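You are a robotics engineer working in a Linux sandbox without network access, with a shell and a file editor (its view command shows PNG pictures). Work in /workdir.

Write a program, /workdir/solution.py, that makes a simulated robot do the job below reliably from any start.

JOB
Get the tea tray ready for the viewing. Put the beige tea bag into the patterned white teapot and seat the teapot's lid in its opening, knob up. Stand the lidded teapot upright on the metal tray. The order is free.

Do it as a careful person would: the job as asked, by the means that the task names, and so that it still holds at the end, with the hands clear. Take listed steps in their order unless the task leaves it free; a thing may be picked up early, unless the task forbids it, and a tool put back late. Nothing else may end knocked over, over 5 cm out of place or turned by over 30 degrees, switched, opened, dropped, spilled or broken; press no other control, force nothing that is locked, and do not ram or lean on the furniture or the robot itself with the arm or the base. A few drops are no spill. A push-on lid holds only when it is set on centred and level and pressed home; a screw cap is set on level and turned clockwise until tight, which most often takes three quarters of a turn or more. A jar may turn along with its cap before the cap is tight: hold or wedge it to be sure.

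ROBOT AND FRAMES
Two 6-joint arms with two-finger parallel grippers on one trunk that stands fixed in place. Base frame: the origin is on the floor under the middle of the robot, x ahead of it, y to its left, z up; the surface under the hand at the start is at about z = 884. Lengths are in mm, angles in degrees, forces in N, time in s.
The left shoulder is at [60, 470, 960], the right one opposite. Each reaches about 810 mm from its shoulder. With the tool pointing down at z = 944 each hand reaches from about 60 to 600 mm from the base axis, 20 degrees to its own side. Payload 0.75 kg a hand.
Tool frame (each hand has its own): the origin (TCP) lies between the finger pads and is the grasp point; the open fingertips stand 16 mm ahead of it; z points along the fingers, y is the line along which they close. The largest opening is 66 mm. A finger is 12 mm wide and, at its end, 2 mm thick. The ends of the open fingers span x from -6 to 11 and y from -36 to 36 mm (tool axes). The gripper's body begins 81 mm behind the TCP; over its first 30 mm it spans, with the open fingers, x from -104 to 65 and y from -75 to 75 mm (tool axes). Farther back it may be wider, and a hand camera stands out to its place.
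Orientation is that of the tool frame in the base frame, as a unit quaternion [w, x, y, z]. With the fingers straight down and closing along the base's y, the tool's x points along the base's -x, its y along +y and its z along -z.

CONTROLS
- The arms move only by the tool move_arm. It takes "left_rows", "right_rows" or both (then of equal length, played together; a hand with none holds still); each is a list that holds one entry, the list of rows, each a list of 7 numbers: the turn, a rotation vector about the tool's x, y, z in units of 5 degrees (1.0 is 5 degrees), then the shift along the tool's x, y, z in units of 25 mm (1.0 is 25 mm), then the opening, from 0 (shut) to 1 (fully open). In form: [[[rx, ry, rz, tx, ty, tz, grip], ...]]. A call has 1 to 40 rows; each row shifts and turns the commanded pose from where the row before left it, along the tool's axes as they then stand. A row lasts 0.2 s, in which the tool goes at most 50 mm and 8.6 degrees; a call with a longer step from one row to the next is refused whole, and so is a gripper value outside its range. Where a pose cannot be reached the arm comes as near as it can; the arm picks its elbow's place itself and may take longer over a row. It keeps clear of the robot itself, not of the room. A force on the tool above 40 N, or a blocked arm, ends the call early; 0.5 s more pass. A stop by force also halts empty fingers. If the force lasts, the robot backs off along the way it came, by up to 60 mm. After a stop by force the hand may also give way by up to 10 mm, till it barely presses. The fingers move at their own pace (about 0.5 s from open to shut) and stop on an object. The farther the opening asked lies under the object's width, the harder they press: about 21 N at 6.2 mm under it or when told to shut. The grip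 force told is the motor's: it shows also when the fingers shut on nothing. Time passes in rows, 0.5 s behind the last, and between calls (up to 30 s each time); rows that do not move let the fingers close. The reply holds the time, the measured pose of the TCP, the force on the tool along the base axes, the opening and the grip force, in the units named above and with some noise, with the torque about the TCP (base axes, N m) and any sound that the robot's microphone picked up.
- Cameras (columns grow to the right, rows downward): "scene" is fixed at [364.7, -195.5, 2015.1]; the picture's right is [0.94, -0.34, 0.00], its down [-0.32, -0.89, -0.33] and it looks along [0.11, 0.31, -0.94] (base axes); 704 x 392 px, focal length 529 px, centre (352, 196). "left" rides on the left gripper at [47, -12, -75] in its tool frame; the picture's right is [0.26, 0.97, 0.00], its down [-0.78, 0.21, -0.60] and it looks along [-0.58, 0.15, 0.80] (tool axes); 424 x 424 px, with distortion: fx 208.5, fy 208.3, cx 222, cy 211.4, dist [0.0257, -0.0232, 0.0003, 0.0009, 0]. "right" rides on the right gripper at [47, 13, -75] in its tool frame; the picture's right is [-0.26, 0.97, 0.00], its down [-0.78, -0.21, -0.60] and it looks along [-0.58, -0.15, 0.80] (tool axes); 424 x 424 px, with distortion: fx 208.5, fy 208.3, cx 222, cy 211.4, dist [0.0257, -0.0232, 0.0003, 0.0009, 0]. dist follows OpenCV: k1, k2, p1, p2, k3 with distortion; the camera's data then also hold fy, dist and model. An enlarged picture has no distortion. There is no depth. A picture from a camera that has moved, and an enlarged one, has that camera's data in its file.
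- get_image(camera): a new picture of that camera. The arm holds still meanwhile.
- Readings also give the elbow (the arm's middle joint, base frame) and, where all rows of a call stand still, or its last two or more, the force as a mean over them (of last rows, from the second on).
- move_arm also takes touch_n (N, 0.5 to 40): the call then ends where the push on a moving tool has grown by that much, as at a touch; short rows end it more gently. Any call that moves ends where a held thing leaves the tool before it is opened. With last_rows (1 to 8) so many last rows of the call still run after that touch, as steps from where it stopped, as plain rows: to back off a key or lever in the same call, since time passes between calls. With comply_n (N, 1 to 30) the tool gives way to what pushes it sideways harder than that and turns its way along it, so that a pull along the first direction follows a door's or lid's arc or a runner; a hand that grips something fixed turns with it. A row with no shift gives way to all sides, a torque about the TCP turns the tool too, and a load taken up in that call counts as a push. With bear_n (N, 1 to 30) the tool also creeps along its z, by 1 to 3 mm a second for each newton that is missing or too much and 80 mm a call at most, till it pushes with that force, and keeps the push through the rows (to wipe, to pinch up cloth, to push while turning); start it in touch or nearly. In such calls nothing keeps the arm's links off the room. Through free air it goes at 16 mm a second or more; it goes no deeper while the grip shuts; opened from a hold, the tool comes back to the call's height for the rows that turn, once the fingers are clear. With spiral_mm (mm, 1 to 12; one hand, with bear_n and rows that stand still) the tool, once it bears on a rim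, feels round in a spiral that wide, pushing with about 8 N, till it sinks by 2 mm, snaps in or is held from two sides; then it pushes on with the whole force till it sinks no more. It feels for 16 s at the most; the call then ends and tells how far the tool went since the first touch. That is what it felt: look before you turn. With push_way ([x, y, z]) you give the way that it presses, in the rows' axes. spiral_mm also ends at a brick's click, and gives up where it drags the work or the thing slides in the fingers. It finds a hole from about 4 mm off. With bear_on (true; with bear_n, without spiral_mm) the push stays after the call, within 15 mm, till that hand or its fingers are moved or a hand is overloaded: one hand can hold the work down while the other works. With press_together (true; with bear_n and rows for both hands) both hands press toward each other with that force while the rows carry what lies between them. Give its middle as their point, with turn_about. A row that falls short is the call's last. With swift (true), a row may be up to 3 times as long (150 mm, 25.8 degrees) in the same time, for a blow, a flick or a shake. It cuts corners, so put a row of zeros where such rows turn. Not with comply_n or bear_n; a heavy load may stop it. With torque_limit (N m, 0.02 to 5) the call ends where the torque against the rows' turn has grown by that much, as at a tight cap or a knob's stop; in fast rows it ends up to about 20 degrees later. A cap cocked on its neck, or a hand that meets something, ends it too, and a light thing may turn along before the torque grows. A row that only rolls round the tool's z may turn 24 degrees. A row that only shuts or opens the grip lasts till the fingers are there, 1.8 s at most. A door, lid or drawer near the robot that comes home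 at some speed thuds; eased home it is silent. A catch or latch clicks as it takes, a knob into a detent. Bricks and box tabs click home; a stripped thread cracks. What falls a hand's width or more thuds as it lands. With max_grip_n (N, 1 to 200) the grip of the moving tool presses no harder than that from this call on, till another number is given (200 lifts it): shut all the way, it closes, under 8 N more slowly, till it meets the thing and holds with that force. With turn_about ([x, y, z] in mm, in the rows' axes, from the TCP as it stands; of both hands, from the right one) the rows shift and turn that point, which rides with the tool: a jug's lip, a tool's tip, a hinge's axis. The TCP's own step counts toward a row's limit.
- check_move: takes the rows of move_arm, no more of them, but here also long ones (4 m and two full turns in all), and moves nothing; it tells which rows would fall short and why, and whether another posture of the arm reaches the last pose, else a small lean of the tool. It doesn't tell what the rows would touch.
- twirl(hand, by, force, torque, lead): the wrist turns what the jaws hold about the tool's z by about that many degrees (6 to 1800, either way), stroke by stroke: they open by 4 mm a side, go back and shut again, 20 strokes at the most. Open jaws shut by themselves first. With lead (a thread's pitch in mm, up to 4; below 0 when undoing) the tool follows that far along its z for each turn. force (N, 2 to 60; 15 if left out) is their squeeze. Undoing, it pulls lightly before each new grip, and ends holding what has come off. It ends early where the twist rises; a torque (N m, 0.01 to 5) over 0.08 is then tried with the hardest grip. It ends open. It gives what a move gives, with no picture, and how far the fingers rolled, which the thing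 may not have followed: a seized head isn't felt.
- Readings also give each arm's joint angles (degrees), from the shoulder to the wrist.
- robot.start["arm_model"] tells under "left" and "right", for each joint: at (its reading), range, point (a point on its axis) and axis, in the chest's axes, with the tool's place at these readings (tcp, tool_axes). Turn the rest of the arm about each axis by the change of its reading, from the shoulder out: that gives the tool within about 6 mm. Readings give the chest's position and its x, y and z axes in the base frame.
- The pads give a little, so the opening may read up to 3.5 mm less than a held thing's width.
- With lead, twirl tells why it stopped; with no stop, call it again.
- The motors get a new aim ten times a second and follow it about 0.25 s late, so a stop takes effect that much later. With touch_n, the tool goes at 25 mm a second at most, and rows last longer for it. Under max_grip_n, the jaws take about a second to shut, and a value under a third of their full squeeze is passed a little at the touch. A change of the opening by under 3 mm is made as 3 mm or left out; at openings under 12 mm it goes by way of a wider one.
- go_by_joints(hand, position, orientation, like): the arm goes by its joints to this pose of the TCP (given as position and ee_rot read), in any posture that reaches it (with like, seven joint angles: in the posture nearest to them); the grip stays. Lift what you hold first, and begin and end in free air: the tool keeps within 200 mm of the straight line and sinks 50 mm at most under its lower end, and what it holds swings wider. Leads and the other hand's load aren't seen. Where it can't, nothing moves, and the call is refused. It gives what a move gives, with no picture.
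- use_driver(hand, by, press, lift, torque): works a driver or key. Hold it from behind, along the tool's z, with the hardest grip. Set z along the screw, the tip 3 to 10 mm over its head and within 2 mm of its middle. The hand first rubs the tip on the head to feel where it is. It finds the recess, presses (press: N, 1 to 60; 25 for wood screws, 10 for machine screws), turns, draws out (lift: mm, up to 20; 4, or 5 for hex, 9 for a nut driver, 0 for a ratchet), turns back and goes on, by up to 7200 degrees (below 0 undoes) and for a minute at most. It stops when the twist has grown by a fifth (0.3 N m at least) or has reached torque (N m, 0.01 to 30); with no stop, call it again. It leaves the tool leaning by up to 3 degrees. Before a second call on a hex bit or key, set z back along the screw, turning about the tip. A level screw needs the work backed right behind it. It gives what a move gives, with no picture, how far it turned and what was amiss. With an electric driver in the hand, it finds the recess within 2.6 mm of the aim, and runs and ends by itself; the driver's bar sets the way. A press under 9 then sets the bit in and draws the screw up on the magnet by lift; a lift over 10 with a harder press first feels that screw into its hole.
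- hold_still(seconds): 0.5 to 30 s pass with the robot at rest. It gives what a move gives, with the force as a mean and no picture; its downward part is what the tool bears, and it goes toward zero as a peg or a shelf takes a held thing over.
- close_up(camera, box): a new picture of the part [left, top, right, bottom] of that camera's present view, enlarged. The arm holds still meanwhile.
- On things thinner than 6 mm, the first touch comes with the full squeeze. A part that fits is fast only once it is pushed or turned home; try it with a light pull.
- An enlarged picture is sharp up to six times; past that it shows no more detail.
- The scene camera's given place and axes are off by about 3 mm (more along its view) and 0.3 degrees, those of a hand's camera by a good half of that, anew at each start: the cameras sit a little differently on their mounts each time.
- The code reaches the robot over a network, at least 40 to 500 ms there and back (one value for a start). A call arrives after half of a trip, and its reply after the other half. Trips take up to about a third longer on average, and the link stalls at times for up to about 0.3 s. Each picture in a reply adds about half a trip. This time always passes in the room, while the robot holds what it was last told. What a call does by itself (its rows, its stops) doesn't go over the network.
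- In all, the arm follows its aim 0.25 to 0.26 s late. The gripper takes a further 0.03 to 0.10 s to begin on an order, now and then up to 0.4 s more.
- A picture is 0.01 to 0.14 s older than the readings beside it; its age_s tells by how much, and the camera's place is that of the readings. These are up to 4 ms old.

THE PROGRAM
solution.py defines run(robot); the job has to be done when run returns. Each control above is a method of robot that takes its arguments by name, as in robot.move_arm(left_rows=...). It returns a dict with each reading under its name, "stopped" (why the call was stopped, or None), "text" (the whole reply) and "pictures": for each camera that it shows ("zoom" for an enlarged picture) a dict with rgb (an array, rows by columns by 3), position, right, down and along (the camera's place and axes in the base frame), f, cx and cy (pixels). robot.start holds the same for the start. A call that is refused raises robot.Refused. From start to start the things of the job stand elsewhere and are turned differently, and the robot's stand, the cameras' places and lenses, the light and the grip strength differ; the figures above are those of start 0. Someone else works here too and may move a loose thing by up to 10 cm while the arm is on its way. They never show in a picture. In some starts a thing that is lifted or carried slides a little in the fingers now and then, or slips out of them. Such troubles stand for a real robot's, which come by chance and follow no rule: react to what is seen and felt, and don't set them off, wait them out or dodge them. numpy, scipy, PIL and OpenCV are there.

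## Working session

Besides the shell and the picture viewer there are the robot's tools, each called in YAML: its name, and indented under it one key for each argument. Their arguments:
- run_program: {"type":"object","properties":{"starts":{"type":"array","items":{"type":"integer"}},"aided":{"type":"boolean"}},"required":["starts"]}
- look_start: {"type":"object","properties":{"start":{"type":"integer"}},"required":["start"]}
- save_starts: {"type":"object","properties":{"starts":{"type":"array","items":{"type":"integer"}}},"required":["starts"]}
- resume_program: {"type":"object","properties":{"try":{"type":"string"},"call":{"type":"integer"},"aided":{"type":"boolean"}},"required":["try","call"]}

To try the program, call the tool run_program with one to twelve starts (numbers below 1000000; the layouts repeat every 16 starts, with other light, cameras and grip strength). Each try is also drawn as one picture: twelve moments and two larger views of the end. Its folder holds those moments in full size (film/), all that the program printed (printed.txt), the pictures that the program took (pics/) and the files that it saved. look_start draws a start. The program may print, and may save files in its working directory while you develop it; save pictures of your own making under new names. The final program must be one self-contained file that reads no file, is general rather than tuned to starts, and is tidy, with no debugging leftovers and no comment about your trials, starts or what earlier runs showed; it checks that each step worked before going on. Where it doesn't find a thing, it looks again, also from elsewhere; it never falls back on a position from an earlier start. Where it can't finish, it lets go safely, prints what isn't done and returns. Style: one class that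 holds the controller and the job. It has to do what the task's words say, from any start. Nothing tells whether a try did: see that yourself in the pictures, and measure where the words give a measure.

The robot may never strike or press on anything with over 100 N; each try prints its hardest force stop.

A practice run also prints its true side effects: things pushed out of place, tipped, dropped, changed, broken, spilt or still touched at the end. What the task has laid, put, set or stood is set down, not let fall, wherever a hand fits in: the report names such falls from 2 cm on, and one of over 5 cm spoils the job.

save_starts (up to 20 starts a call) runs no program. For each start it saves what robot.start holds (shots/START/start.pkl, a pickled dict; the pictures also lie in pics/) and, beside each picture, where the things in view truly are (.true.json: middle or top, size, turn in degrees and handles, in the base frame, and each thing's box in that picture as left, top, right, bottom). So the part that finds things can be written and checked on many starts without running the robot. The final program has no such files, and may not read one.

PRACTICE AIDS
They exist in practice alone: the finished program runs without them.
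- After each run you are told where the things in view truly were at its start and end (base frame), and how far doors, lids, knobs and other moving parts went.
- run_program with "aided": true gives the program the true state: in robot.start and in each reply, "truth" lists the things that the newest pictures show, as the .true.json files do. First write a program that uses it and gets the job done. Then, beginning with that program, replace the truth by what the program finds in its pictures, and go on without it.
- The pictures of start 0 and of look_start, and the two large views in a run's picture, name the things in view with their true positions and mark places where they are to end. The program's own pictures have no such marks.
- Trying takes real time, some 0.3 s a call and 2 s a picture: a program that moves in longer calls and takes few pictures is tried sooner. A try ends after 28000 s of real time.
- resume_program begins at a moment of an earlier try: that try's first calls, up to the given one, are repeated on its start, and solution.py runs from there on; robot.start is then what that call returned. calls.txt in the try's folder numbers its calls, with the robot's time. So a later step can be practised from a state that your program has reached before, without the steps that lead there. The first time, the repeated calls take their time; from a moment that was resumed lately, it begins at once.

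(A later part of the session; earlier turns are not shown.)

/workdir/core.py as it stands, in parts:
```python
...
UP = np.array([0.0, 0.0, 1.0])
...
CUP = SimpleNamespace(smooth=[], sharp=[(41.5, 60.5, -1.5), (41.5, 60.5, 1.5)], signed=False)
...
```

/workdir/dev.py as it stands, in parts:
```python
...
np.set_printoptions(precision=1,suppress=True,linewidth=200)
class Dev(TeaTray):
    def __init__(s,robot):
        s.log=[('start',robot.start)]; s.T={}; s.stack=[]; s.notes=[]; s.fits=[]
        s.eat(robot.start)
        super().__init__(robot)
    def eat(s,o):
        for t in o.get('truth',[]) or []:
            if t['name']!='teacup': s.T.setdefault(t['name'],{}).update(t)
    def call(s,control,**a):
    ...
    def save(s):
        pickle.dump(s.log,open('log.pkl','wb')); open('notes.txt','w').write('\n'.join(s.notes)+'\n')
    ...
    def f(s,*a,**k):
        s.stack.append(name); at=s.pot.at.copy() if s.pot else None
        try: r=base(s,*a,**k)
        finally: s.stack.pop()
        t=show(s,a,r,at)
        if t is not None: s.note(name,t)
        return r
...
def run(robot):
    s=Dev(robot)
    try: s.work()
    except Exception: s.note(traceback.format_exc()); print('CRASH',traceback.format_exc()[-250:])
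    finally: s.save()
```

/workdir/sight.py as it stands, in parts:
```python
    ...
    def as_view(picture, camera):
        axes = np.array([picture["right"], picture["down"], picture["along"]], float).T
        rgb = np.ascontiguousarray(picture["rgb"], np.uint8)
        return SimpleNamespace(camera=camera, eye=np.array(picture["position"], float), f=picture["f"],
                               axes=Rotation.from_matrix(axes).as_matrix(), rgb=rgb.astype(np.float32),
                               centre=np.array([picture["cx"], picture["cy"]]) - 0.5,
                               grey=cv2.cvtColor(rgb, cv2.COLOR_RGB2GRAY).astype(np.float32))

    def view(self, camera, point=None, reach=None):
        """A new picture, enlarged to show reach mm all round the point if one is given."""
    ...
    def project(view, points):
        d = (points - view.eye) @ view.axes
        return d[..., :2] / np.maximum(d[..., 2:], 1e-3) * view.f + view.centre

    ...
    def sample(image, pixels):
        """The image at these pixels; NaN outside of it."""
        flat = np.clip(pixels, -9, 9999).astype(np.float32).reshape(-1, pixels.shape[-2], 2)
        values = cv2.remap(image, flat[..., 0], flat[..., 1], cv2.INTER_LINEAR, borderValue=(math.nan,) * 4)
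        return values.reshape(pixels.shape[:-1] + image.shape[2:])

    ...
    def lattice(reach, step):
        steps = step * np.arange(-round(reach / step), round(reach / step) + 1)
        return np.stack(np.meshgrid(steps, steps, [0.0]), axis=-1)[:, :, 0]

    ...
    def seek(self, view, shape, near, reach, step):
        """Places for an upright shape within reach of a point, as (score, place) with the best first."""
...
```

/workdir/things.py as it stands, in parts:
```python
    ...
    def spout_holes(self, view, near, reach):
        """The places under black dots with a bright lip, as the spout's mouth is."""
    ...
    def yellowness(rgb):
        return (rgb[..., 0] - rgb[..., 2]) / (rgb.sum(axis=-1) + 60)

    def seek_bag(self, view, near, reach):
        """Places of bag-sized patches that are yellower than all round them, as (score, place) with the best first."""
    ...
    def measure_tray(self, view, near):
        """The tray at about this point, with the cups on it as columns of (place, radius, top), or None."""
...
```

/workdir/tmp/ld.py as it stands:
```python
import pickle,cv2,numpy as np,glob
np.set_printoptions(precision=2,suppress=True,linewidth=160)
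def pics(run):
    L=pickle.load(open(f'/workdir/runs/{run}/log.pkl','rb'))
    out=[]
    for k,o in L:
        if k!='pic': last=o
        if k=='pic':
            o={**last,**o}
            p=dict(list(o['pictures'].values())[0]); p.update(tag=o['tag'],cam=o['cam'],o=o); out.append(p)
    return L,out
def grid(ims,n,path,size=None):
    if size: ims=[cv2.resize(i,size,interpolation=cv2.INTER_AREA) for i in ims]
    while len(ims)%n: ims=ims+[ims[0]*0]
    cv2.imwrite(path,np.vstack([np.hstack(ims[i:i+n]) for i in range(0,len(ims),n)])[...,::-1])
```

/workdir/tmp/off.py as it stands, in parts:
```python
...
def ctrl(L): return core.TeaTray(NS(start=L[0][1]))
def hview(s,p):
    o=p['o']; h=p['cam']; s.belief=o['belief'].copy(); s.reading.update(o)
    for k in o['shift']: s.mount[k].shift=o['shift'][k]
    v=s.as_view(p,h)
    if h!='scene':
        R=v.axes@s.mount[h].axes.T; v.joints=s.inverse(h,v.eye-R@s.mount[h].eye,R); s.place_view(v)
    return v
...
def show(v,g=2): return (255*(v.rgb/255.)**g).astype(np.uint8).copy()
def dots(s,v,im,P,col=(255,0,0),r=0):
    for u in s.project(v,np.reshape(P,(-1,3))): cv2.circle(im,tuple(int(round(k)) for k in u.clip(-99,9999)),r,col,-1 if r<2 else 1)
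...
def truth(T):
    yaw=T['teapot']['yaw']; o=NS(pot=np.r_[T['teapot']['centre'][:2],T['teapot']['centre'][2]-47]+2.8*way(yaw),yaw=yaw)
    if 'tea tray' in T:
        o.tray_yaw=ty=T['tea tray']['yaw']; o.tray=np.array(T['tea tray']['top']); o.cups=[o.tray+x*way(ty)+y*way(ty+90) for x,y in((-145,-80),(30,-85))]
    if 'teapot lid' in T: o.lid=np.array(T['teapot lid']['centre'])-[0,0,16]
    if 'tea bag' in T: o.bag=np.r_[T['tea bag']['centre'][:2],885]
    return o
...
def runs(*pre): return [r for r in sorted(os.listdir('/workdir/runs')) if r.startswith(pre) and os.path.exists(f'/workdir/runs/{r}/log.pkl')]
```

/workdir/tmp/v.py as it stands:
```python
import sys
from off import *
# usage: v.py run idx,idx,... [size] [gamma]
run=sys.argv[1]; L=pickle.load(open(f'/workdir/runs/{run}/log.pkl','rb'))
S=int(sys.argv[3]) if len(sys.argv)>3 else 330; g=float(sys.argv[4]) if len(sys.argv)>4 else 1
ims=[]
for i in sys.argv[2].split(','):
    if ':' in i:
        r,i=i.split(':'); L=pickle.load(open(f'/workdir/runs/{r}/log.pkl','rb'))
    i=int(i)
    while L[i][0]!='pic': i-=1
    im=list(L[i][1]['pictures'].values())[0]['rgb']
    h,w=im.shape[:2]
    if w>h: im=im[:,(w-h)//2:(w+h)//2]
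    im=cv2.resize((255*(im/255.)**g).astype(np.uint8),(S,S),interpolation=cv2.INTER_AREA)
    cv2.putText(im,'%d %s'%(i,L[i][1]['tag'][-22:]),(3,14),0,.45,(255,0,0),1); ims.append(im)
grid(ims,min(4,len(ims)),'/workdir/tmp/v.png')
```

run_program:
  starts: [0,2,8,9,14,6]
  aided: true

```text
start 0: the program ran to its end; ended at 301 s after 200 calls; force stops 0; side effects: none; picture: runs/016_start0/film.png
truly, at the start (base frame, mm): tea bag middle [450.0, -20.0, 890.0]; teapot middle [440.0, 143.0, 932.0], turned 51.0 degrees; teapot lid middle [464.0, 381.0, 901.0], turned -86.0 degrees; tea tray top [707.0, 120.0, 889.0], turned 90.0 degrees
truly, at the end (base frame, mm): tea bag middle [666.0, 178.0, 903.0]; teapot middle [668.0, 180.0, 936.0], turned 120.0 degrees; teapot lid middle [666.0, 183.0, 992.0], turned -44.0 degrees; tea tray top [707.0, 120.0, 889.0], turned 90.0 degrees
truly, parts that move: top island drawer slides from 0 (shut) to 424 (open) mm: 0 at the start, 0 to 0 on the way, 0 at the end; dishwasher door turns from 0 (shut) to 88 (open) degrees: -0 at the start, -0 to -0 on the way, -0 at the end; middle island drawer slides from 0 (shut) to 424 (open) mm: 0 at the start, 0 to 0 on the way, 0 at the end
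Next: put the tea bag into the teapot
Trouble: the tea bag is not in the fingers
Next: put the tea bag into the teapot
Next: seat the lid on the teapot
Next: stand the teapot on the tray
Done: the lidded teapot stands on the tray with the tea bag in it.

start 2: the program ran to its end; ended at 750 s after 668 calls; force stops 0; side effects: none; picture: runs/016_start2/film.png
truly, at the start (base frame, mm): tea bag middle [450.0, -170.0, 890.0]; teapot middle [434.0, 64.0, 932.0], turned 72.0 degrees; teapot lid middle [419.0, 431.0, 901.0], turned -39.0 degrees; tea tray top [689.0, 216.0, 889.0], turned -92.0 degrees; teacup middle [603.0, 177.0, 920.0], turned -92.0 degrees; teacup middle [613.0, 352.0, 920.0], turned -92.0 degrees
truly, at the end (base frame, mm): tea bag middle [441.0, 81.0, 899.0]; teapot middle [432.0, 64.0, 932.0], turned 74.0 degrees; teapot lid middle [419.0, 431.0, 901.0], turned -39.0 degrees; tea tray top [689.0, 216.0, 889.0], turned -92.0 degrees
truly, parts that move: top island drawer slides from 0 (shut) to 424 (open) mm: 0 at the start, 0 to 0 on the way, 0 at the end; dishwasher door turns from 0 (shut) to 88 (open) degrees: -0 at the start, -0 to -0 on the way, -0 at the end; dishwasher program dial turns from 0 (shut) to 240 (open) degrees: 0 at the start, 0 to 0 on the way, 0 at the end; dishwasher start button slides from 0 (shut) to 2 (open) mm: -0 at the start, -0 to -0 on the way, -0 at the end; dishwasher power button slides from 0 (shut) to 2 (open) mm: -0 at the start, -0 to -0 on the way, -0 at the end
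Next: put the tea bag into the teapot
Next: put the tea bag into the teapot
Trouble: the tea bag is not where it was seen
Next: put the tea bag into the teapot
Trouble: the tea bag is not to be seen
Next: put the tea bag into the teapot
Trouble: the tea bag is not to be seen
Next: put the tea bag into the teapot
Trouble: the tea bag is not to be seen
Next: put the tea bag into the teapot
Trouble: the tea bag is not where it was seen
Next: put the tea bag into the teapot
Trouble: the tea bag is not to be seen
Next: put the tea bag into the teapot
Trouble: the tea bag is not where it was seen
Next: put the tea bag into the teapot
Trouble: the tea bag is not to be seen
Next: put the tea bag into the teapot
Trouble: the tea bag is not where it was seen
Next: put the tea bag into the teapot
Trouble: the tea bag is not to be seen
Next: put the tea bag into the teapot
Trouble: the tea bag is not where it was seen
Next: put the tea bag into the teapot
Trouble: the tea bag is not to be seen
Next: put the tea bag into the teapot
Trouble: the tea bag is not to be seen
Next: put the tea bag into the teapot
Trouble: the tea bag is not where it was seen
Next: put the tea bag into the teapot
Trouble: the tea bag is not to be seen
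Not done: put the tea bag into the teapot; seat the lid on the teapot; stand the teapot on the tray

start 8: the program ran to its end; ended at 743 s after 543 calls; force stops 0; side effects: none; picture: runs/016_start8/film.png
truly, at the start (base frame, mm): tea bag middle [350.0, -20.0, 890.0]; teapot middle [328.0, 147.0, 932.0], turned 90.0 degrees; teapot lid middle [309.0, 354.0, 901.0], turned -166.0 degrees; tea tray top [562.0, 139.0, 889.0], turned -74.0 degrees; teacup middle [449.0, 246.0, 920.0], turned -74.0 degrees; teacup middle [492.0, 76.0, 920.0], turned -74.0 degrees; tea tray middle [562.0, 139.0, 893.0], turned -74.0 degrees
truly, at the end (base frame, mm): tea bag middle [566.0, 220.0, 903.0]; teapot middle [569.0, 226.0, 936.0], turned 97.0 degrees; teapot lid middle [568.0, 227.0, 992.0], turned -105.0 degrees; tea tray top [562.0, 139.0, 889.0], turned -74.0 degrees
truly, parts that move: top island drawer slides from 0 (shut) to 424 (open) mm: 0 at the start, 0 to 0 on the way, 0 at the end; dishwasher door turns from 0 (shut) to 88 (open) degrees: -0 at the start, -0 to -0 on the way, -0 at the end
Trouble: the teapot was moved
Next: put the tea bag into the teapot
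Next: seat the lid on the teapot
Trouble: the teapot is not where it was seen
Next: seat the lid on the teapot
Trouble: the teapot is not where it was seen
Next: seat the lid on the teapot
Trouble: the teapot is not where it was seen
Next: seat the lid on the teapot
Next: stand the teapot on the tray
Next: stand the teapot on the tray
Trouble: the teapot is not in the fingers
Next: stand the teapot on the tray
Trouble: the teapot is not in the fingers
Next: stand the teapot on the tray
Trouble: the teapot is not in the fingers
Next: stand the teapot on the tray
Trouble: the teapot is not in the fingers
Next: stand the teapot on the tray
Trouble: the teapot is not in the fingers
Next: stand the teapot on the tray
Trouble: the teapot is not in the fingers
Next: stand the teapot on the tray
Trouble: the teapot is not in the fingers
Next: stand the teapot on the tray
Trouble: the teapot is not in the fingers
Next: stand the teapot on the tray
Trouble: the teapot is not in the fingers
Not done: stand the teapot on the tray

start 9: the program ran to its end; ended at 361 s after 199 calls; force stops 1, the hardest at 40 N; side effects: none; picture: runs/016_start9/film.png
truly, at the start (base frame, mm): tea bag middle [400.0, -70.0, 890.0]; teapot middle [328.0, 227.0, 932.0], turned -178.0 degrees; teapot lid middle [311.0, 465.0, 901.0], turned -163.0 degrees; tea tray top [626.0, 199.0, 889.0], turned -96.0 degrees; teacup middle [561.0, 340.0, 920.0], turned -96.0 degrees; teacup middle [537.0, 167.0, 920.0], turned -97.0 degrees
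truly, at the end (base frame, mm): teapot middle [689.0, 299.0, 936.0], turned 111.0 degrees; teapot lid middle [689.0, 300.0, 992.0], turned 111.0 degrees; tea tray top [626.0, 199.0, 889.0], turned -96.0 degrees
truly, parts that move: top island drawer slides from 0 (shut) to 424 (open) mm: 0 at the start, 0 to 0 on the way, 0 at the end
Next: put the tea bag into the teapot
Next: seat the lid on the teapot
Trouble: the left arm was stopped: stopped in row 13 (left hand): the held thing left the tool; the commanded pose is now the measured one
Next: seat the lid on the teapot
Next: stand the teapot on the tray
Done: the lidded teapot stands on the tray with the tea bag in it.

start 14: the program ran to its end; ended at 310 s after 188 calls; force stops 0; side effects: none; picture: runs/016_start14/film.png
truly, at the start (base frame, mm): tea bag middle [400.0, -20.0, 890.0]; teapot middle [351.0, 148.0, 932.0], turned 117.0 degrees; teapot lid middle [342.0, 452.0, 901.0], turned 125.0 degrees; tea tray top [653.0, 140.0, 889.0], turned 119.0 degrees
truly, at the end (base frame, mm): tea bag middle [573.0, 195.0, 903.0]; teapot middle [583.0, 191.0, 936.0], turned 121.0 degrees; teapot lid middle [579.0, 192.0, 993.0], turned 86.0 degrees; tea tray top [653.0, 140.0, 889.0], turned 119.0 degrees
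truly, parts that move: top island drawer slides from 0 (shut) to 424 (open) mm: 0 at the start, 0 to 0 on the way, 0 at the end; dishwasher door turns from 0 (shut) to 88 (open) degrees: -0 at the start, -0 to -0 on the way, -0 at the end; middle island drawer slides from 0 (shut) to 424 (open) mm: 0 at the start, 0 to 0 on the way, 0 at the end
Next: put the tea bag into the teapot
Next: seat the lid on the teapot
Next: stand the teapot on the tray
Done: the lidded teapot stands on the tray with the tea bag in it.

start 6: the program ran to its end; ended at 822 s after 804 calls; force stops 0; side effects: none; picture: runs/016_start6/film.png
truly, at the start (base frame, mm): tea bag middle [400.0, -120.0, 890.0]; teapot middle [334.0, 170.0, 932.0], turned -106.0 degrees; teapot lid middle [383.0, 465.0, 901.0], turned 120.0 degrees; tea tray top [673.0, 122.0, 889.0], turned 98.0 degrees
truly, at the end (base frame, mm): tea bag middle [326.0, 5.0, 893.0]; teapot middle [335.0, 178.0, 932.0], turned -69.0 degrees; teapot lid middle [383.0, 465.0, 901.0], turned 120.0 degrees; tea tray top [673.0, 122.0, 889.0], turned 98.0 degrees
truly, parts that move: top island drawer slides from 0 (shut) to 424 (open) mm: 0 at the start, 0 to 0 on the way, 0 at the end; dishwasher door turns from 0 (shut) to 88 (open) degrees: -0 at the start, -0 to -0 on the way, -0 at the end; dishwasher program dial turns from 0 (shut) to 240 (open) degrees: 0 at the start, 0 to 0 on the way, 0 at the end; dishwasher power button slides from 0 (shut) to 2 (open) mm: -0 at the start, -0 to -0 on the way, -0 at the end; dishwasher start button slides from 0 (shut) to 2 (open) mm: -0 at the start, -0 to -0 on the way, -0 at the end
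Next: put the tea bag into the teapot
Trouble: the teapot is out of reach
Next: put the tea bag into the teapot
Trouble: the tea bag is not where it was seen
Next: put the tea bag into the teapot
Trouble: the tea bag is not where it was seen
Next: put the tea bag into the teapot
Trouble: the tea bag is not to be seen
Next: put the tea bag into the teapot
Trouble: the tea bag is not where it was seen
Next: put the tea bag into the teapot
Trouble: the tea bag is not where it was seen
Next: put the tea bag into the teapot
Trouble: the tea bag is not where it was seen
Next: put the tea bag into the teapot
Trouble: the tea bag is not where it was seen
Next: put the tea bag into the teapot
Trouble: the tea bag is not where it was seen
Next: put the tea bag into the teapot
Trouble: the tea bag is not to be seen
Next: put the tea bag into the teapot
Trouble: the tea bag is not where it was seen
Next: put the tea bag into the teapot
Trouble: the tea bag is not where it was seen
Next: put the tea bag into the teapot
Trouble: the tea bag is not where it was seen
Next: put the tea bag into the teapot
Trouble: the tea bag is not where it was seen
Next: put the tea bag into the teapot
Trouble: the tea bag is not where it was seen
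Next: put the tea bag into the teapot
Trouble: the tea bag is not where it was seen
Not done: put the tea bag into the teapot; seat the lid on the teapot; stand the teapot on the tray
```

```bash
cd /workdir && python3 - <<'E'
s=open('dev.py').read()
s=s.replace("class Dev(TeaTray):","import builtins\nSAID=[]\ndef print(*a): SAID.append(' '.join(map(str,a)))\nclass Dev(TeaTray):")
s=s.replace("print('CRASH',","builtins.print('CRASH',")
s=s.replace("    finally: s.save()","    finally: s.notes+=['#0 said '+x for x in SAID if 'stopped' in x]; s.save(); builtins.print(SAID[-1][:8],sum(x.startswith('Trouble') for x in SAID),'troubles')")
open('dev.py','w').write(s)
E
python3 tmp/sm.py 016 | awk '/^==/{n=0} {n++; if(n<=30) print}' | grep -v "measure_lid" | cut -c1-130
```

```text
== 016_start0
#56 touch True sunk 12.1 n 12 over 0.9 fz 10 q2 53
#59 holds_bag False
#59 !! the tea bag is not in the fingers
#61 holds_bag False
#91 touch True sunk 15.2 n 13 over -1.7 fz 9 q2 51
#94 pick_up_bag left w2.5 f7 q2 51 lean 17
#132 pick_up_lid left w14.6 f21 q2 108 lean 12 0.62/0.67 t2 [464.5 379.3 885.1]
#135 see_pot l True 0.64/0.73 t1 d[ 0.1 0.8 -2.5]
#153 lid_sits_level True 0.53/0.72 t1 off [-1.6 -1.5 3.6]
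#157 plan_pot left side 0 lean 40 cost 381 [442 142 931 51] -> [667 187 931 121] n16 maxlift 46
#160 see_pot l False 0.36/0.40 t3 d[0 0 0]
#168 take_hold_of_pot w6.0 f21 q2 63 lean 40
#174 carry_pot w6.0 f21 q2 63 lean 40 pot [664 179 983] 120.0 t2 lid [ 660 181 1038] t2
#190 touch True sunk 15.9 n 14 over -3.0 fz 6 q2 69
#200 survey pot [667 180.6 889 ] 120 lidded 1 (0.60/0.57 t0) tray [706 118] 90 cols 6 inset 30 T bag [666 178 903] pot [668 180 93
== 016_start2
#54 touch True sunk 9.7 n 10 over 3.4 fz 14 q2 80
#57 pick_up_bag right w0.8 f32 q2 76 lean 1
#85 bag_shows_inside False T bag [441 81 899] pot [432 64 932] 74.0 t0 lid [419 431 901] t0
#122 find seek_bag [ 247.8 -313.6 885 ] True
#125 !! the tea bag is not where it was seen
#164 find seek_bag None 
#164 !! the tea bag is not to be seen
#199 find seek_bag None 
#199 !! the tea bag is not to be seen
#235 find seek_bag None 
#235 !! the tea bag is not to be seen
#273 find seek_bag [ 252.7 -312.8 885 ] True
#276 !! the tea bag is not where it was seen
#315 find seek_bag None 
#315 !! the tea bag is not to be seen
#353 find seek_bag [ 249.2 -313.8 885 ] True
#356 !! the tea bag is not where it was seen
#394 find seek_bag None 
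#394 !! the tea bag is not to be seen
#431 find seek_bag [ 247.6 -314 885 ] True
#434 !! the tea bag is not where it was seen
#473 find seek_bag None 
#473 !! the tea bag is not to be seen
#511 find seek_bag [ 254.4 -311.3 885 ] True
#514 !! the tea bag is not where it was seen
#552 find seek_bag None 
#552 !! the tea bag is not to be seen
#588 find seek_bag None 
#588 !! the tea bag is not to be seen
== 016_start6
#56 touch True sunk 15.0 n 13 over -2.5 fz 13 q2 76
#59 pick_up_bag right w0.6 f22 q2 71 lean 1
#59 !! the teapot is out of reach
#83 touch True sunk 26.6 n 19 over 2.6 fz 14 q2 94
#83 lay_down_load done
#132 find seek_bag [ 238 -106.9 885 ] True
#135 !! the tea bag is not where it was seen
#176 find seek_bag [234.5 330.4 885 ] True
#179 !! the tea bag is not where it was seen
#232 find seek_bag None 
#232 !! the tea bag is not to be seen
#268 find seek_bag [363.9 201.2 885 ] True
#271 !! the tea bag is not where it was seen
#318 find seek_bag [ 238.4 -104.5 885 ] True
#323 !! the tea bag is not where it was seen
#360 find seek_bag [315.6 107 885 ] True
#363 !! the tea bag is not where it was seen
#410 find seek_bag [ 238.5 -106.4 885 ] True
#413 !! the tea bag is not where it was seen
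#454 find seek_bag [385.1 117.2 885 ] True
#457 !! the tea bag is not where it was seen
#507 find seek_bag None 
#507 !! the tea bag is not to be seen
#553 find seek_bag [ 237.5 -102.9 885 ] True
#558 !! the tea bag is not where it was seen
#603 find seek_bag [385.5 120.4 885 ] True
#606 !! the tea bag is not where it was seen
#657 find seek_bag [ 238.5 -105.9 885 ] True
#662 !! the tea bag is not where it was seen
== 016_start8
#7 see_pot l False 0.99/1.00 t4 d[0 0 0]
#10 see_pot l False 0.99/1.00 t4 d[0 0 0]
#14 see_pot l False 0.42/0.38 t7 d[0 0 0]
#18 see_pot l False 0.50/0.37 t3 d[0 0 0]
#21 see_pot l False 0.42/0.32 t7 d[0 0 0]
#24 !! the teapot was moved
#75 touch True sunk 8.6 n 10 over 3.5 fz 10 q2 62
#78 pick_up_bag left w0.7 f27 q2 61 lean 14
== 016_start9
#56 touch True sunk 12.6 n 12 over -0.4 fz 14 q2 58
#59 pick_up_bag left w2.3 f7 q2 62 lean 26
#101 pick_up_lid left w14.5 f26 q2 129 lean 0 0.70/0.73 t2 [316.5 467.4 884.8]
#103 STOP row 13 (left hand): the held thing left the tool; the commanded q2 [104, 90]
#103 !! the left arm was stopped: stopped in row 13 (left hand): the held thing left the tool; the commanded pose is now the measu
#127 pick_up_lid left w14.5 f26 q2 129 lean 3 0.72/0.76 t1 [296.4 333.7 884.6]
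#130 see_held_lid [ 0.1 0.2 -8.2]
#132 see_pot l True 0.44/0.56 t1 d[-2 -1 2.7]
#132 see_held_lid [ 0.2 0.2 -8.2]
#144 lid_sits_level True 0.48/0.79 t2 off [ 2.6 0.1 -3.3]
#148 plan_pot left side 0 lean 40 cost 1194 [ 333 229 931 -178] -> [ 693 304 931 -248] n37 maxlift 46
#151 see_pot l True 0.52/0.60 t2 d[ 1.5 -2.4 3.6]
#159 take_hold_of_pot w6.7 f26 q2 134 lean 40
#169 carry_pot w6.4 f26 q2 42 lean 40 pot [692 304 981] 112.0 t2 lid [ 691 304 1037] t2
#171 STOP row 3 (left hand): the force on the tool passed its limit at 40 q2 [44, 90]
#189 touch True sunk 10.6 n 17 over -4.8 fz 3 q2 52
#199 survey pot [695.1 302.6 889 ] 110 lidded 1 (0.43/0.38 t0) tray [631 200] 84 cols 4 inset 18 T bag [699 296 902] pot [689 299 
== 016_start14
#61 touch True sunk 6.8 n 18 over 7.2 fz 20 q2 61
#64 pick_up_bag left w3.2 f4 q2 62 lean 23
#106 pick_up_lid left w14.0 f33 q2 122 lean 0 0.70/0.82 t2 [334.6 458.3 883.5]
#111 surprise pot 40
#111 see_pot l True 0.51/0.53 t4 d[-3.9 -2.2 6.8]
#118 pot_shows_under_lid False w14.0 f33 q2 77 lean 0
#129 touch True sunk 9.9 n 11 over -7.4 fz 9 q2 80
#140 lid_sits_level True 0.50/0.48 t4 off [ 1.9 1.9 -1.8]
#144 plan_pot left side 0 lean 40 cost 254 [341 156 931 121] -> [566 201 931 121] n16 maxlift 46
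#147 see_pot l True 0.38/0.52 t3 d[0.1 1 1.5]
#155 take_hold_of_pot w6.5 f33 q2 135 lean 40
#161 carry_pot w6.5 f33 q2 89 lean 40 pot [580 192 981] 121.0 t1 lid [ 576 193 1037] t12
#178 touch True sunk 18.0 n 15 over -4.0 fz 4 q2 94
#188 survey pot [571.7 197.8 889 ] 121 lidded 1 (0.45/0.37 t0) tray [644 145] 119 cols 4 inset 32 T bag [573 195 903] pot [583 191
```

```bash
cd /workdir && sed -n '18,60p' runs/016_start8/notes.txt | cut -c1-190 | grep -v "measure_lid\|see_held\|find"; tail -n 1 runs/016_start14/notes.txt; grep "^#10[0-9]\|^#11[0-9]" runs/016_start9/notes.txt | cut -c1-200 | grep -v STOP; cd tmp; python3 v.py 016_start2 77,81,85,016_start6:85,016_start6:90,016_start14:109,111,140
```

```text
#53 survey pot [321.1 232.4 885 ] 89 lidded 0 (0.98/1.00 t0) tray [566 132] 106 cols 4 inset -139 T bag [350 -20 890] pot [317 237 932] 90.0 t0 lid [309 354 901] t0
#53 calibrate right [-0.2 -0.3  1.1]
#75 touch True sunk 8.6 n 10 over 3.5 fz 10 q2 62
#78 pick_up_bag left w0.7 f27 q2 61 lean 14
#82 see_pot l True 0.86/0.89 t0 d[ 0.1 -0.5  0.7]
#84 see_pot l True 0.66/0.73 t1 d[-0.2  1  -0.5]
#96 see_pot l True 0.99/1.00 t1 d[ 0.1 -0.6 -0.4]
#96 bag_shows_inside True T bag [315 234 899] pot [317 237 932] 90.0 t0 lid [309 354 901] t0
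#100 survey pot [321.1 232.3 885 ] 89 lidded 0 (0.98/1.00 t0) tray [566 132] 106 cols 4 inset -139 T bag [315 234 899] pot [317 237 932] 90.0 t0 lid [309 354 901] t0
#144 pick_up_lid left w14.4 f26 q2 125 lean 6 0.65/0.78 t3 [316.1 349  884.7]
#147 see_pot l True 0.55/0.62 t2 d[ 0.3  0.9 -2 ]
#149 see_pot l False 0.72/0.73 t4 d[0 0 0]
#149 !! the teapot is not where it was seen
#170 touch True sunk 19.7 n 17 over -0.6 fz 11 q2 57
#170 lay_down_load done
#188 survey pot [571.7 197.8 889 ] 121 lidded 1 (0.45/0.37 t0) tray [644 145] 119 cols 4 inset 32 T bag [573 195 903] pot [583 191 936] 121.0 t0 lid [579 192 993] t11
#101 pick_up_lid left w14.5 f26 q2 129 lean 0 0.70/0.73 t2 [316.5 467.4 884.8]
#103 !! the left arm was stopped: stopped in row 13 (left hand): the held thing left the tool; the commanded pose is now the measured one
#110 survey pot [331.8 227.3 885 ] -177 lidded 0 (0.97/1.00 t0) tray [632 200] 84 cols 4 inset -231 T bag [334 235 899] pot [328 226 932] -177.0 t0 lid [289 333 901] t0
#111 measure_lid 0.08/0.08 t0
#113 measure_lid 0.79/0.85 t0
#113 find seek_lid [297.2 333.6 885 ] False
```

View /workdir/tmp/v.png

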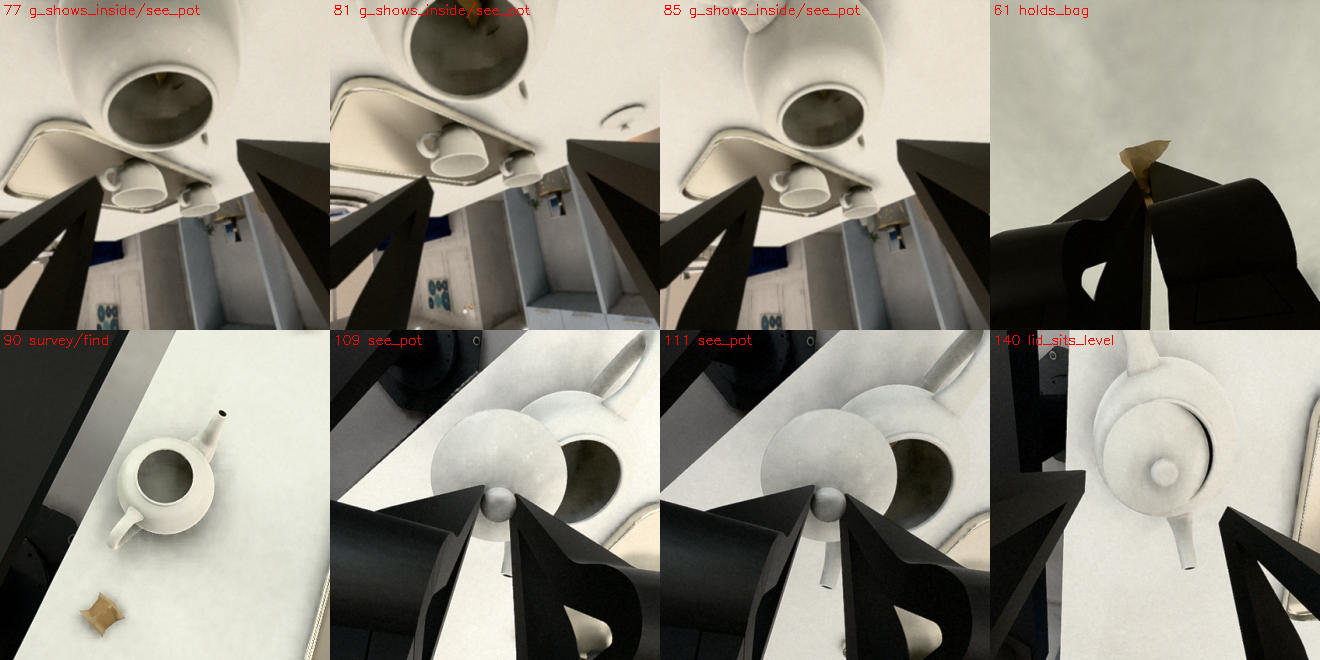

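```bash
cd /workdir && head -3 runs/016_start8/notes.txt | cut -c1-150; grep -n "plan_pot\|survey\|!!\|measure_pot\|touch" runs/016_start8/notes.txt | sed -n '22,36p' | cut -c1-190 | sed 's/T bag[^]]*]//'; cd tmp; cat > d2.py <<'E'
from off import *
L=pickle.load(open('/workdir/runs/016_start8/log.pkl','rb')); s=ctrl(L)
for i,(k,o) in enumerate(L[:8]):
    if k=='pic': print(i,o['tag'],o['cam'])
_,P=pics('016_start8')
v=hview(s,P[1]); t=s.measure_tray(v,np.array([562,139,885.])); print(t)
E
python3 d2.py
```

```text
#5 survey pot [331.8 143.2 885 ] 90 lidded 0 (0.98/1.00 t0) tray [565 132] 106 cols 6 inset -151 T bag [350 -20 890] pot [328 147 932] 90.0 t0 lid [30
#7 see_pot l False 0.99/1.00 t4 d[0 0 0]
#10 see_pot l False 0.99/1.00 t4 d[0 0 0]
116:#374 plan_pot left side 0 lean 40 cost 1091 [ 495   97  983 -163] -> [ 600  157  931 -263] n11 maxlift 98
118:#385 !! the teapot is not in the fingers
119:#392 survey pot [494.9  96.6 889 ] -162 lidded 1 (0.36/0.25 t0) tray [565 133] 106 cols 5 inset -7  pot [569 226 936] 97.0 t0 lid [568 227 992] t0
120:#392 plan_pot left side 0 lean 40 cost 1142 [ 495   97  983 -162] -> [ 600  157  931 -262] n11 maxlift 98
122:#403 !! the teapot is not in the fingers
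123:#410 survey pot [494.4  96.1 889 ] -163 lidded 1 (0.36/0.28 t0) tray [565 133] 106 cols 5 inset -8  pot [569 226 936] 97.0 t0 lid [568 227 992] t0
124:#410 plan_pot left side 0 lean 40 cost 1147 [ 494   96  983 -163] -> [ 599  156  931 -263] n11 maxlift 98
126:#425 !! the teapot is not in the fingers
127:#432 survey pot [495   96.7 889 ] -163 lidded 1 (0.35/0.26 t0) tray [565 133] 106 cols 5 inset -7  pot [569 226 936] 97.0 t0 lid [568 227 992] t0
128:#432 plan_pot left side 0 lean 40 cost 1142 [ 495   97  983 -163] -> [ 600  157  931 -263] n11 maxlift 98
130:#444 !! the teapot is not in the fingers
131:#451 survey pot [495.1  96.6 889 ] -163 lidded 1 (0.36/0.25 t0) tray [565 133] 106 cols 5 inset -7  pot [569 226 936] 97.0 t0 lid [568 227 992] t0
132:#451 plan_pot left side 0 lean 40 cost 1143 [ 495   97  983 -163] -> [ 600  157  931 -263] n11 maxlift 98
134:#466 !! the teapot is not in the fingers
135:#473 survey pot [495.3  96.5 889 ] -163 lidded 1 (0.35/0.29 t0) tray [565 132] 106 cols 5 inset -7  pot [569 226 936] 97.0 t0 lid [568 227 992] t0
2 survey/find scene
3 survey/find scene
4 survey/find scene
5 survey/find scene
7 calibrate/see_pot left
namespace(at=array([565., 132., 885.]), yaw=np.float64(106.0), columns=[(array([492.8,  81.8, 889. ]), 44, 951.0), (array([510.72,  26.64, 889.  ]), 11, 945.0), (array([450.6, 250.4, 889. ]), 44, 951.0), (array([468.52, 195.24, 889.  ]), 11, 945.0), (array([342.3, 144. , 889. ]), 44, 951.0), (array([351.37,  86.71, 889.  ]), 11, 945.0)])
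```

```bash
cd /workdir && grep -n "carry_pot" -A4 runs/016_start8/notes.txt | head -6 | cut -c1-170| sed 's/T bag[^]]*]//'; cd tmp; cat > d2.py <<'E'
from off import *
L=pickle.load(open('/workdir/runs/016_start8/log.pkl','rb')); s=ctrl(L)
ii=[i for i,(k,o) in enumerate(L) if k=='pic' and 355<i<376]; print([(i,L[i][1]['tag']) for i in ii])
i=374; o=L[i][1]; p=o['pictures']['zoom']; v=s.as_view(p,'scene'); im=show(v,1.5)
s.tray=NS(at=np.array([565,132,885.]),yaw=106)
H=s.spout_holes(v,np.array([569,226,889.]),210); print(np.array(H))
dots(s,v,im,np.array(H)+93*UP,r=6)
cv2.imwrite('v.png',im[...,::-1])
E
python3 d2.py
```

```text
113:#346 carry_pot w6.1 f26 q2 71 lean 40  pot [570 230 974] 98.0 t1 lid [ 570  231 1030] t1
114-#364 touch True sunk 21.6 n 16 over 0.6 fz 5 q2 78
115-#374 survey pot [494.9  96.6 889 ] -163 lidded 1 (0.37/0.29 t0) tray [565 133] 106 cols 5 inset -7  pot [569 226 936] 97.0 t0 lid [568 227 992] t0
116-#374 plan_pot left side 0 lean 40 cost 1091 [ 495   97  983 -163] -> [ 600  157  931 -263] n11 maxlift 98
117-#377 see_pot l False 0.14/0.28 t4 d[0 0 0]
[(373, 'survey/find'), (374, 'survey/find')]
[[584. 124. 889.]]
```

View /workdir/tmp/v.png

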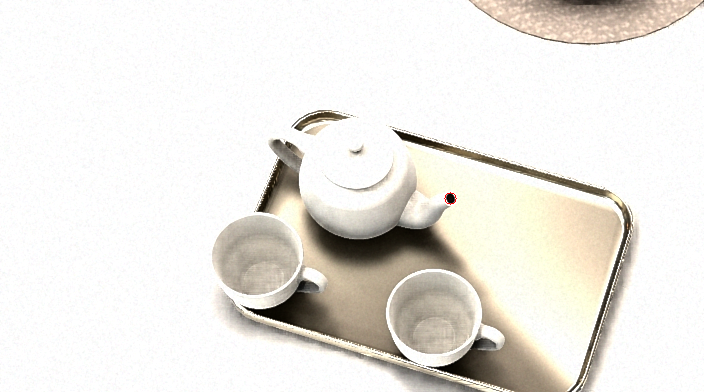

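```bash
cd /workdir/tmp && cat > ds.py <<'E'
from off import *
def surveys(*pre,lidded=None):
    """(run,index,tray picture,pot picture,truth) of distinct surveys"""
    for r in runs(*pre):
        L=pickle.load(open(f'/workdir/runs/{r}/log.pkl','rb')); seen=set()
        idx=[i for i,(k,o) in enumerate(L) if k=='pic' and o['tag'].endswith('survey/find')]
        for a,b in zip(idx,idx[1:]):
            if b!=a+1 or a-1 in idx or b+1 in idx: continue
            T=L[b][1]['T']
            if 'teapot' not in T or 'tea tray' not in T: continue
            key=(tuple(T['teapot']['centre']),tuple(T['teapot lid']['centre']) if 'teapot lid' in T else 0)
            lid='teapot lid' in T and T['teapot lid']['centre'][2]>950
            if key in seen or (lidded is not None and lid!=lidded): continue
            seen.add(key); s=ctrl(L); t=truth(T); t.lidded=lid; t.T=T
            yield r,b,s,s.as_view(L[a][1]['pictures']['zoom'],'scene'),s.as_view(L[b][1]['pictures']['zoom'],'scene'),t
E
cat > d3.py <<'E'
from ds import *
for r,i,s,vt,vp,t in surveys('014','015','016',lidded=True):
    if t.pot[2]<887: continue
    at=np.r_[t.tray[:2],885]
    F=s.seek(vt,CUP,at+4*UP,210,2.0); o=[]; cups=[]
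    for sc,c in F:
        if all(np.linalg.norm(c-k)>75 for k in cups) and sc>0.3:
            cups.append(c); o.append('%.2f%s'%(sc,'C' if min(np.linalg.norm((c-k)[:2]) for k in t.cups)<25 else 'P' if np.linalg.norm((c-t.pot)[:2])<60 else '?'))
    print(r,i,*o)
E
python3 d3.py
```

```text
014_start1 180 0.87C 0.85C 0.56P 0.36? 0.33?
014_start4 231 0.84C 0.82C 0.43P 0.31?
015_start3 223 0.82C 0.81C 0.56P 0.36? 0.33?
015_start5 175 0.85C 0.81C 0.63P 0.35? 0.34? 0.32?
015_start6 172 0.83C 0.82C 0.50P 0.31?
015_start7 174 0.89C 0.82C 0.49P 0.31? 0.31?
016_start0 200 0.85C 0.82C 0.56P 0.36? 0.34?
016_start14 188 0.72C 0.69C 0.40? 0.38P 0.33? 0.31?
016_start8 374 0.84C 0.75C 0.37P 0.35? 0.34? 0.33?
016_start9 199 0.90C 0.86C 0.46P 0.36? 0.33? 0.32?
```

```bash
cd /workdir/tmp && python3 - <<'E'
import pickle
for r,ends in (('016_start2',[122]),('016_start6',[132,176,268,360,454])):
    L=pickle.load(open(f'/workdir/runs/{r}/log.pkl','rb'))
    for e in ends:
        i=e
        while L[i][0]!='pic': i-=1
        print(r,i,L[i][1]['cam'])
E
python3 v.py 016_start2 122,016_start6:132,176,268,360,454,91,93 250
```

```text
016_start2 121 right
016_start6 131 right
016_start6 175 left
016_start6 267 left
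016_start6 359 left
016_start6 453 left
```

View /workdir/tmp/v.png

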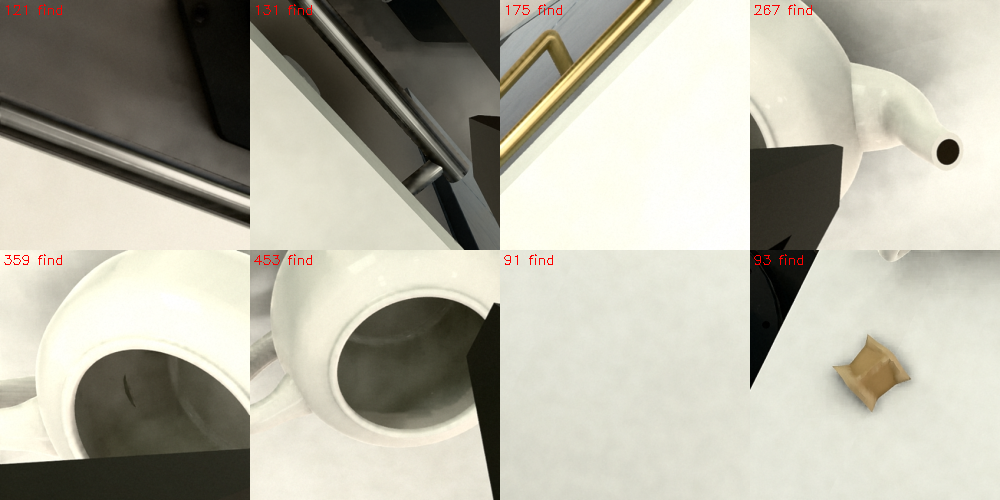

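```bash
cd /workdir/tmp && cat > d4.py <<'E'
from off import *
def feat(s,view,near):
    rgb = s.sample(view.rgb, s.project(view, near + s.lattice(50, 1.0) + 8 * UP))
    lit = np.nan_to_num(rgb.max(axis=-1)) > 0.3 * np.percentile(view.grey, 90)
    if lit[42:59, 42:59].mean() < 0.7: return None
    ground = np.percentile(s.yellowness(rgb[lit]), 35)
    yellow = cv2.GaussianBlur(np.where(lit, s.yellowness(rgb) - ground, 0), (0, 0), 1.0)
    level = np.median(yellow[42:59, 42:59])
    patches = cv2.connectedComponents(cv2.morphologyEx(np.uint8(yellow > 0.6 * level), cv2.MORPH_OPEN, np.ones((7, 7))))[1]
    if not patches[50,50]: return None
    P=patches==patches[50,50]
    (x, y), sides, yaw = cv2.minAreaRect(np.argwhere(P)[:, ::-1].astype(np.float32))
    g=np.nan_to_num(rgb.mean(-1))
    ring=(cv2.dilate(np.uint8(P),np.ones((21,21)))>0)&~(cv2.dilate(np.uint8(P),np.ones((9,9)))>0)
    return level,min(sides),max(sides),P.sum()/max(sides[0]*sides[1],1),np.mean(g[ring]>np.median(g[P])),np.median(g[P])/np.percentile(view.grey,90)
R={True:[],False:[]}
for r in runs('014','015','016','012','011'):
    L,P=pics(r); s=ctrl(L); n=0
    for p in P:
        if not(p['tag'].endswith('find') and not p['tag'].startswith('survey') or p['tag']=='pick_up_bag'): continue
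        if r=='015_start2' and p['cam']!='scene': continue
        T=p['o']['T']
        if 'tea bag' not in T: continue
        v=hview(s,p); c=v.eye+v.axes[:,2]*(885-v.eye[2])/v.axes[2,2]
        if p['tag']!='pick_up_bag' and 392/v.f*np.linalg.norm(c-v.eye)>260: continue
        b=np.r_[T['tea bag']['centre'][:2],885]; t=truth(T)
        s.tray=NS(at=t.tray,yaw=t.tray_yaw); s.pot=NS(at=t.pot)
        F=s.seek_bag(v,b if p['tag']=='pick_up_bag' else c,15)
        if not F: continue
        at=F[0][1]; f=feat(s,v,at)
        if f is None: continue
        ok=np.linalg.norm(at-b)<25
        if ok or (f[1]>16 and 28<f[2]<62): R[ok].append(f+(p['cam']=='scene',))
for k in R:
  for sc in (0,1):
    A=np.array(R[k]); A=A[A[:,-1]==sc][:,:-1]; print(k,'scene' if sc else 'hand',len(A))
    if len(A): print(np.percentile(A,[0,5,50,95,100],axis=0).round(3))
A=np.array(R[False]); print(A[np.argsort(-A[:,0])[:8]].round(3))
E
sed -i 's/precision=2/precision=3/' ld.py; python3 d4.py
```

```text
True hand 69
[[ 0.062 20.459 29.698  0.673  0.568  0.531]
 [ 0.064 27.766 36.315  0.765  0.89   0.536]
 [ 0.094 36.05  41.252  0.902  0.971  0.69 ]
 [ 0.165 39.81  46.357  1.018  1.     0.814]
 [ 0.189 47.    58.569  1.045  1.     0.84 ]]
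True scene 1
[[ 0.082 37.    43.     1.041  1.     0.78 ]
 [ 0.082 37.    43.     1.041  1.     0.78 ]
 [ 0.082 37.    43.     1.041  1.     0.78 ]
 [ 0.082 37.    43.     1.041  1.     0.78 ]
 [ 0.082 37.    43.     1.041  1.     0.78 ]]
False hand 14
[[ 0.026 23.838 28.012  0.577  0.007  0.303]
 [ 0.026 24.744 28.069  0.589  0.365  0.303]
 [ 0.03  36.719 49.315  0.676  0.64   0.486]
 [ 0.111 44.35  60.453  0.844  0.932  0.848]
 [ 0.112 45.    61.     0.857  0.939  1.032]]
False scene 1
[[ 0.024 39.212 56.921  0.711  0.538  0.367]
 [ 0.024 39.212 56.921  0.711  0.538  0.367]
 [ 0.024 39.212 56.921  0.711  0.538  0.367]
 [ 0.024 39.212 56.921  0.711  0.538  0.367]
 [ 0.024 39.212 56.921  0.711  0.538  0.367]]
[[ 0.112 28.552 32.521  0.787  0.939  0.703  0.   ]
 [ 0.11  27.016 37.899  0.857  0.928  0.749  0.   ]
 [ 0.109 27.229 38.909  0.836  0.924  0.744  0.   ]
 [ 0.104 25.239 28.012  0.837  0.911  0.675  0.   ]
 [ 0.104 25.232 28.1    0.811  0.915  0.668  0.   ]
 [ 0.103 23.838 28.297  0.817  0.916  0.661  0.   ]
 [ 0.031 32.255 60.158  0.718  0.007  1.032  0.   ]
 [ 0.029 44.    60.     0.623  0.643  0.311  0.   ]]
```

```bash
cd /workdir/tmp && sed -i 's|v=hview(s,p); c=v.eye+v.axes\[:,2\]\*(885-v.eye\[2\])/v.axes\[2,2\]|v=hview(s,p); d=v.axes@np.r_[(np.array(v.grey.shape[::-1])/2-v.centre)/v.f,1]; c=v.eye+d*(885-v.eye[2])/d[2]|; s|if ok or (f\[1\]>16 and 28<f\[2\]<62): R\[ok\].append(f+(p\[.cam.\]==.scene.,))|if not ok and f[0]>0.04 and p["cam"]=="scene": print(r,at[:2].round(),np.round(f,2))\n        if ok or (f[1]>16 and 28<f[2]<62): R[ok].append(f+(p["cam"]=="scene",))|' d4.py && python3 d4.py | awk '!seen[$1 $2 $3]++' | head -40
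```

```text
014_start4 [ 777. -324.] [ 0.21 74.79 94.82  0.51  0.8   0.67]
014_start4 [ 796. -350.] [  0.18  52.02 129.48   0.62   0.69   0.78]
015_start0 [ 831. -374.] [ 0.17 50.47 75.43  0.55  0.64  0.62]
015_start3 [ 750. -468.] [ 0.14 36.63 66.76  0.73  0.52  0.78]
016_start0 [ 831. -374.] [ 0.17 50.47 75.43  0.55  0.64  0.62]
016_start8 [ 945. -507.] [  0.16  62.88 106.03   0.61   0.41   0.78]
016_start8 [ 748. -381.] [  0.18  69.59 111.3    0.58   0.77   0.76]
016_start8 [ 746. -376.] [  0.15  74.   100.     0.71   0.84   0.77]
016_start8 [ 949. -483.] [  0.19  53.14 108.07   0.64   0.35   0.81]
016_start8 [ 695. -394.] [ 0.15 45.3  70.18  0.64  0.46  0.8 ]
016_start8 [368. 269.] [ 0.05 55.   58.    0.44  0.6   0.33]
016_start8 [ 747. -377.] [  0.15  75.   100.     0.69   0.82   0.77]
016_start8 [ 829. -438.] [ 0.11 26.25 92.97  0.85  0.25  0.84]
016_start8 [ 743. -389.] [ 0.17 62.6  98.03  0.58  0.64  0.74]
016_start8 [ 950. -484.] [  0.19  53.49 108.23   0.64   0.35   0.81]
016_start8 [ 913. -469.] [  0.1   53.55 133.6    0.59   0.38   0.83]
016_start8 [202. 462.] [ 0.04 10.   62.    1.05  1.    0.63]
016_start9 [ 799. -429.] [ 0.21 47.26 92.49  0.58  0.92  0.61]
016_start9 [256. 433.] [ 0.06  9.   44.    0.98  0.77  0.46]
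True hand 68
[[ 0.062 22.45  29.698  0.673  0.826  0.53 ]
 [ 0.064 29.27  36.31   0.771  0.899  0.535]
 [ 0.097 36.128 41.     0.899  0.971  0.686]
 [ 0.164 38.668 46.387  1.018  1.     0.799]
 [ 0.188 47.    58.569  1.045  1.     0.824]]
True scene 96
[[ 0.044 33.353 34.785  0.82   0.993  0.534]
 [ 0.064 33.679 34.785  0.862  0.996  0.535]
 [ 0.155 36.796 39.957  0.881  0.998  0.595]
 [ 0.18  38.184 43.864  1.031  1.     0.821]
 [ 0.18  38.185 44.548  1.041  1.     0.958]]
False hand 46
[[ 0.008 16.263 28.012  0.583  0.305  0.274]
 [ 0.01  17.    28.471  0.598  0.324  0.301]
 [ 0.023 26.    37.476  0.745  0.571  0.333]
 [ 0.108 42.714 55.304  0.858  0.922  0.845]
 [ 0.112 45.572 61.     0.89   0.939  0.871]]
False scene 19
[[ 0.011 26.835 44.     0.437  0.358  0.321]
 [ 0.015 34.819 50.417  0.46   0.359  0.322]
```

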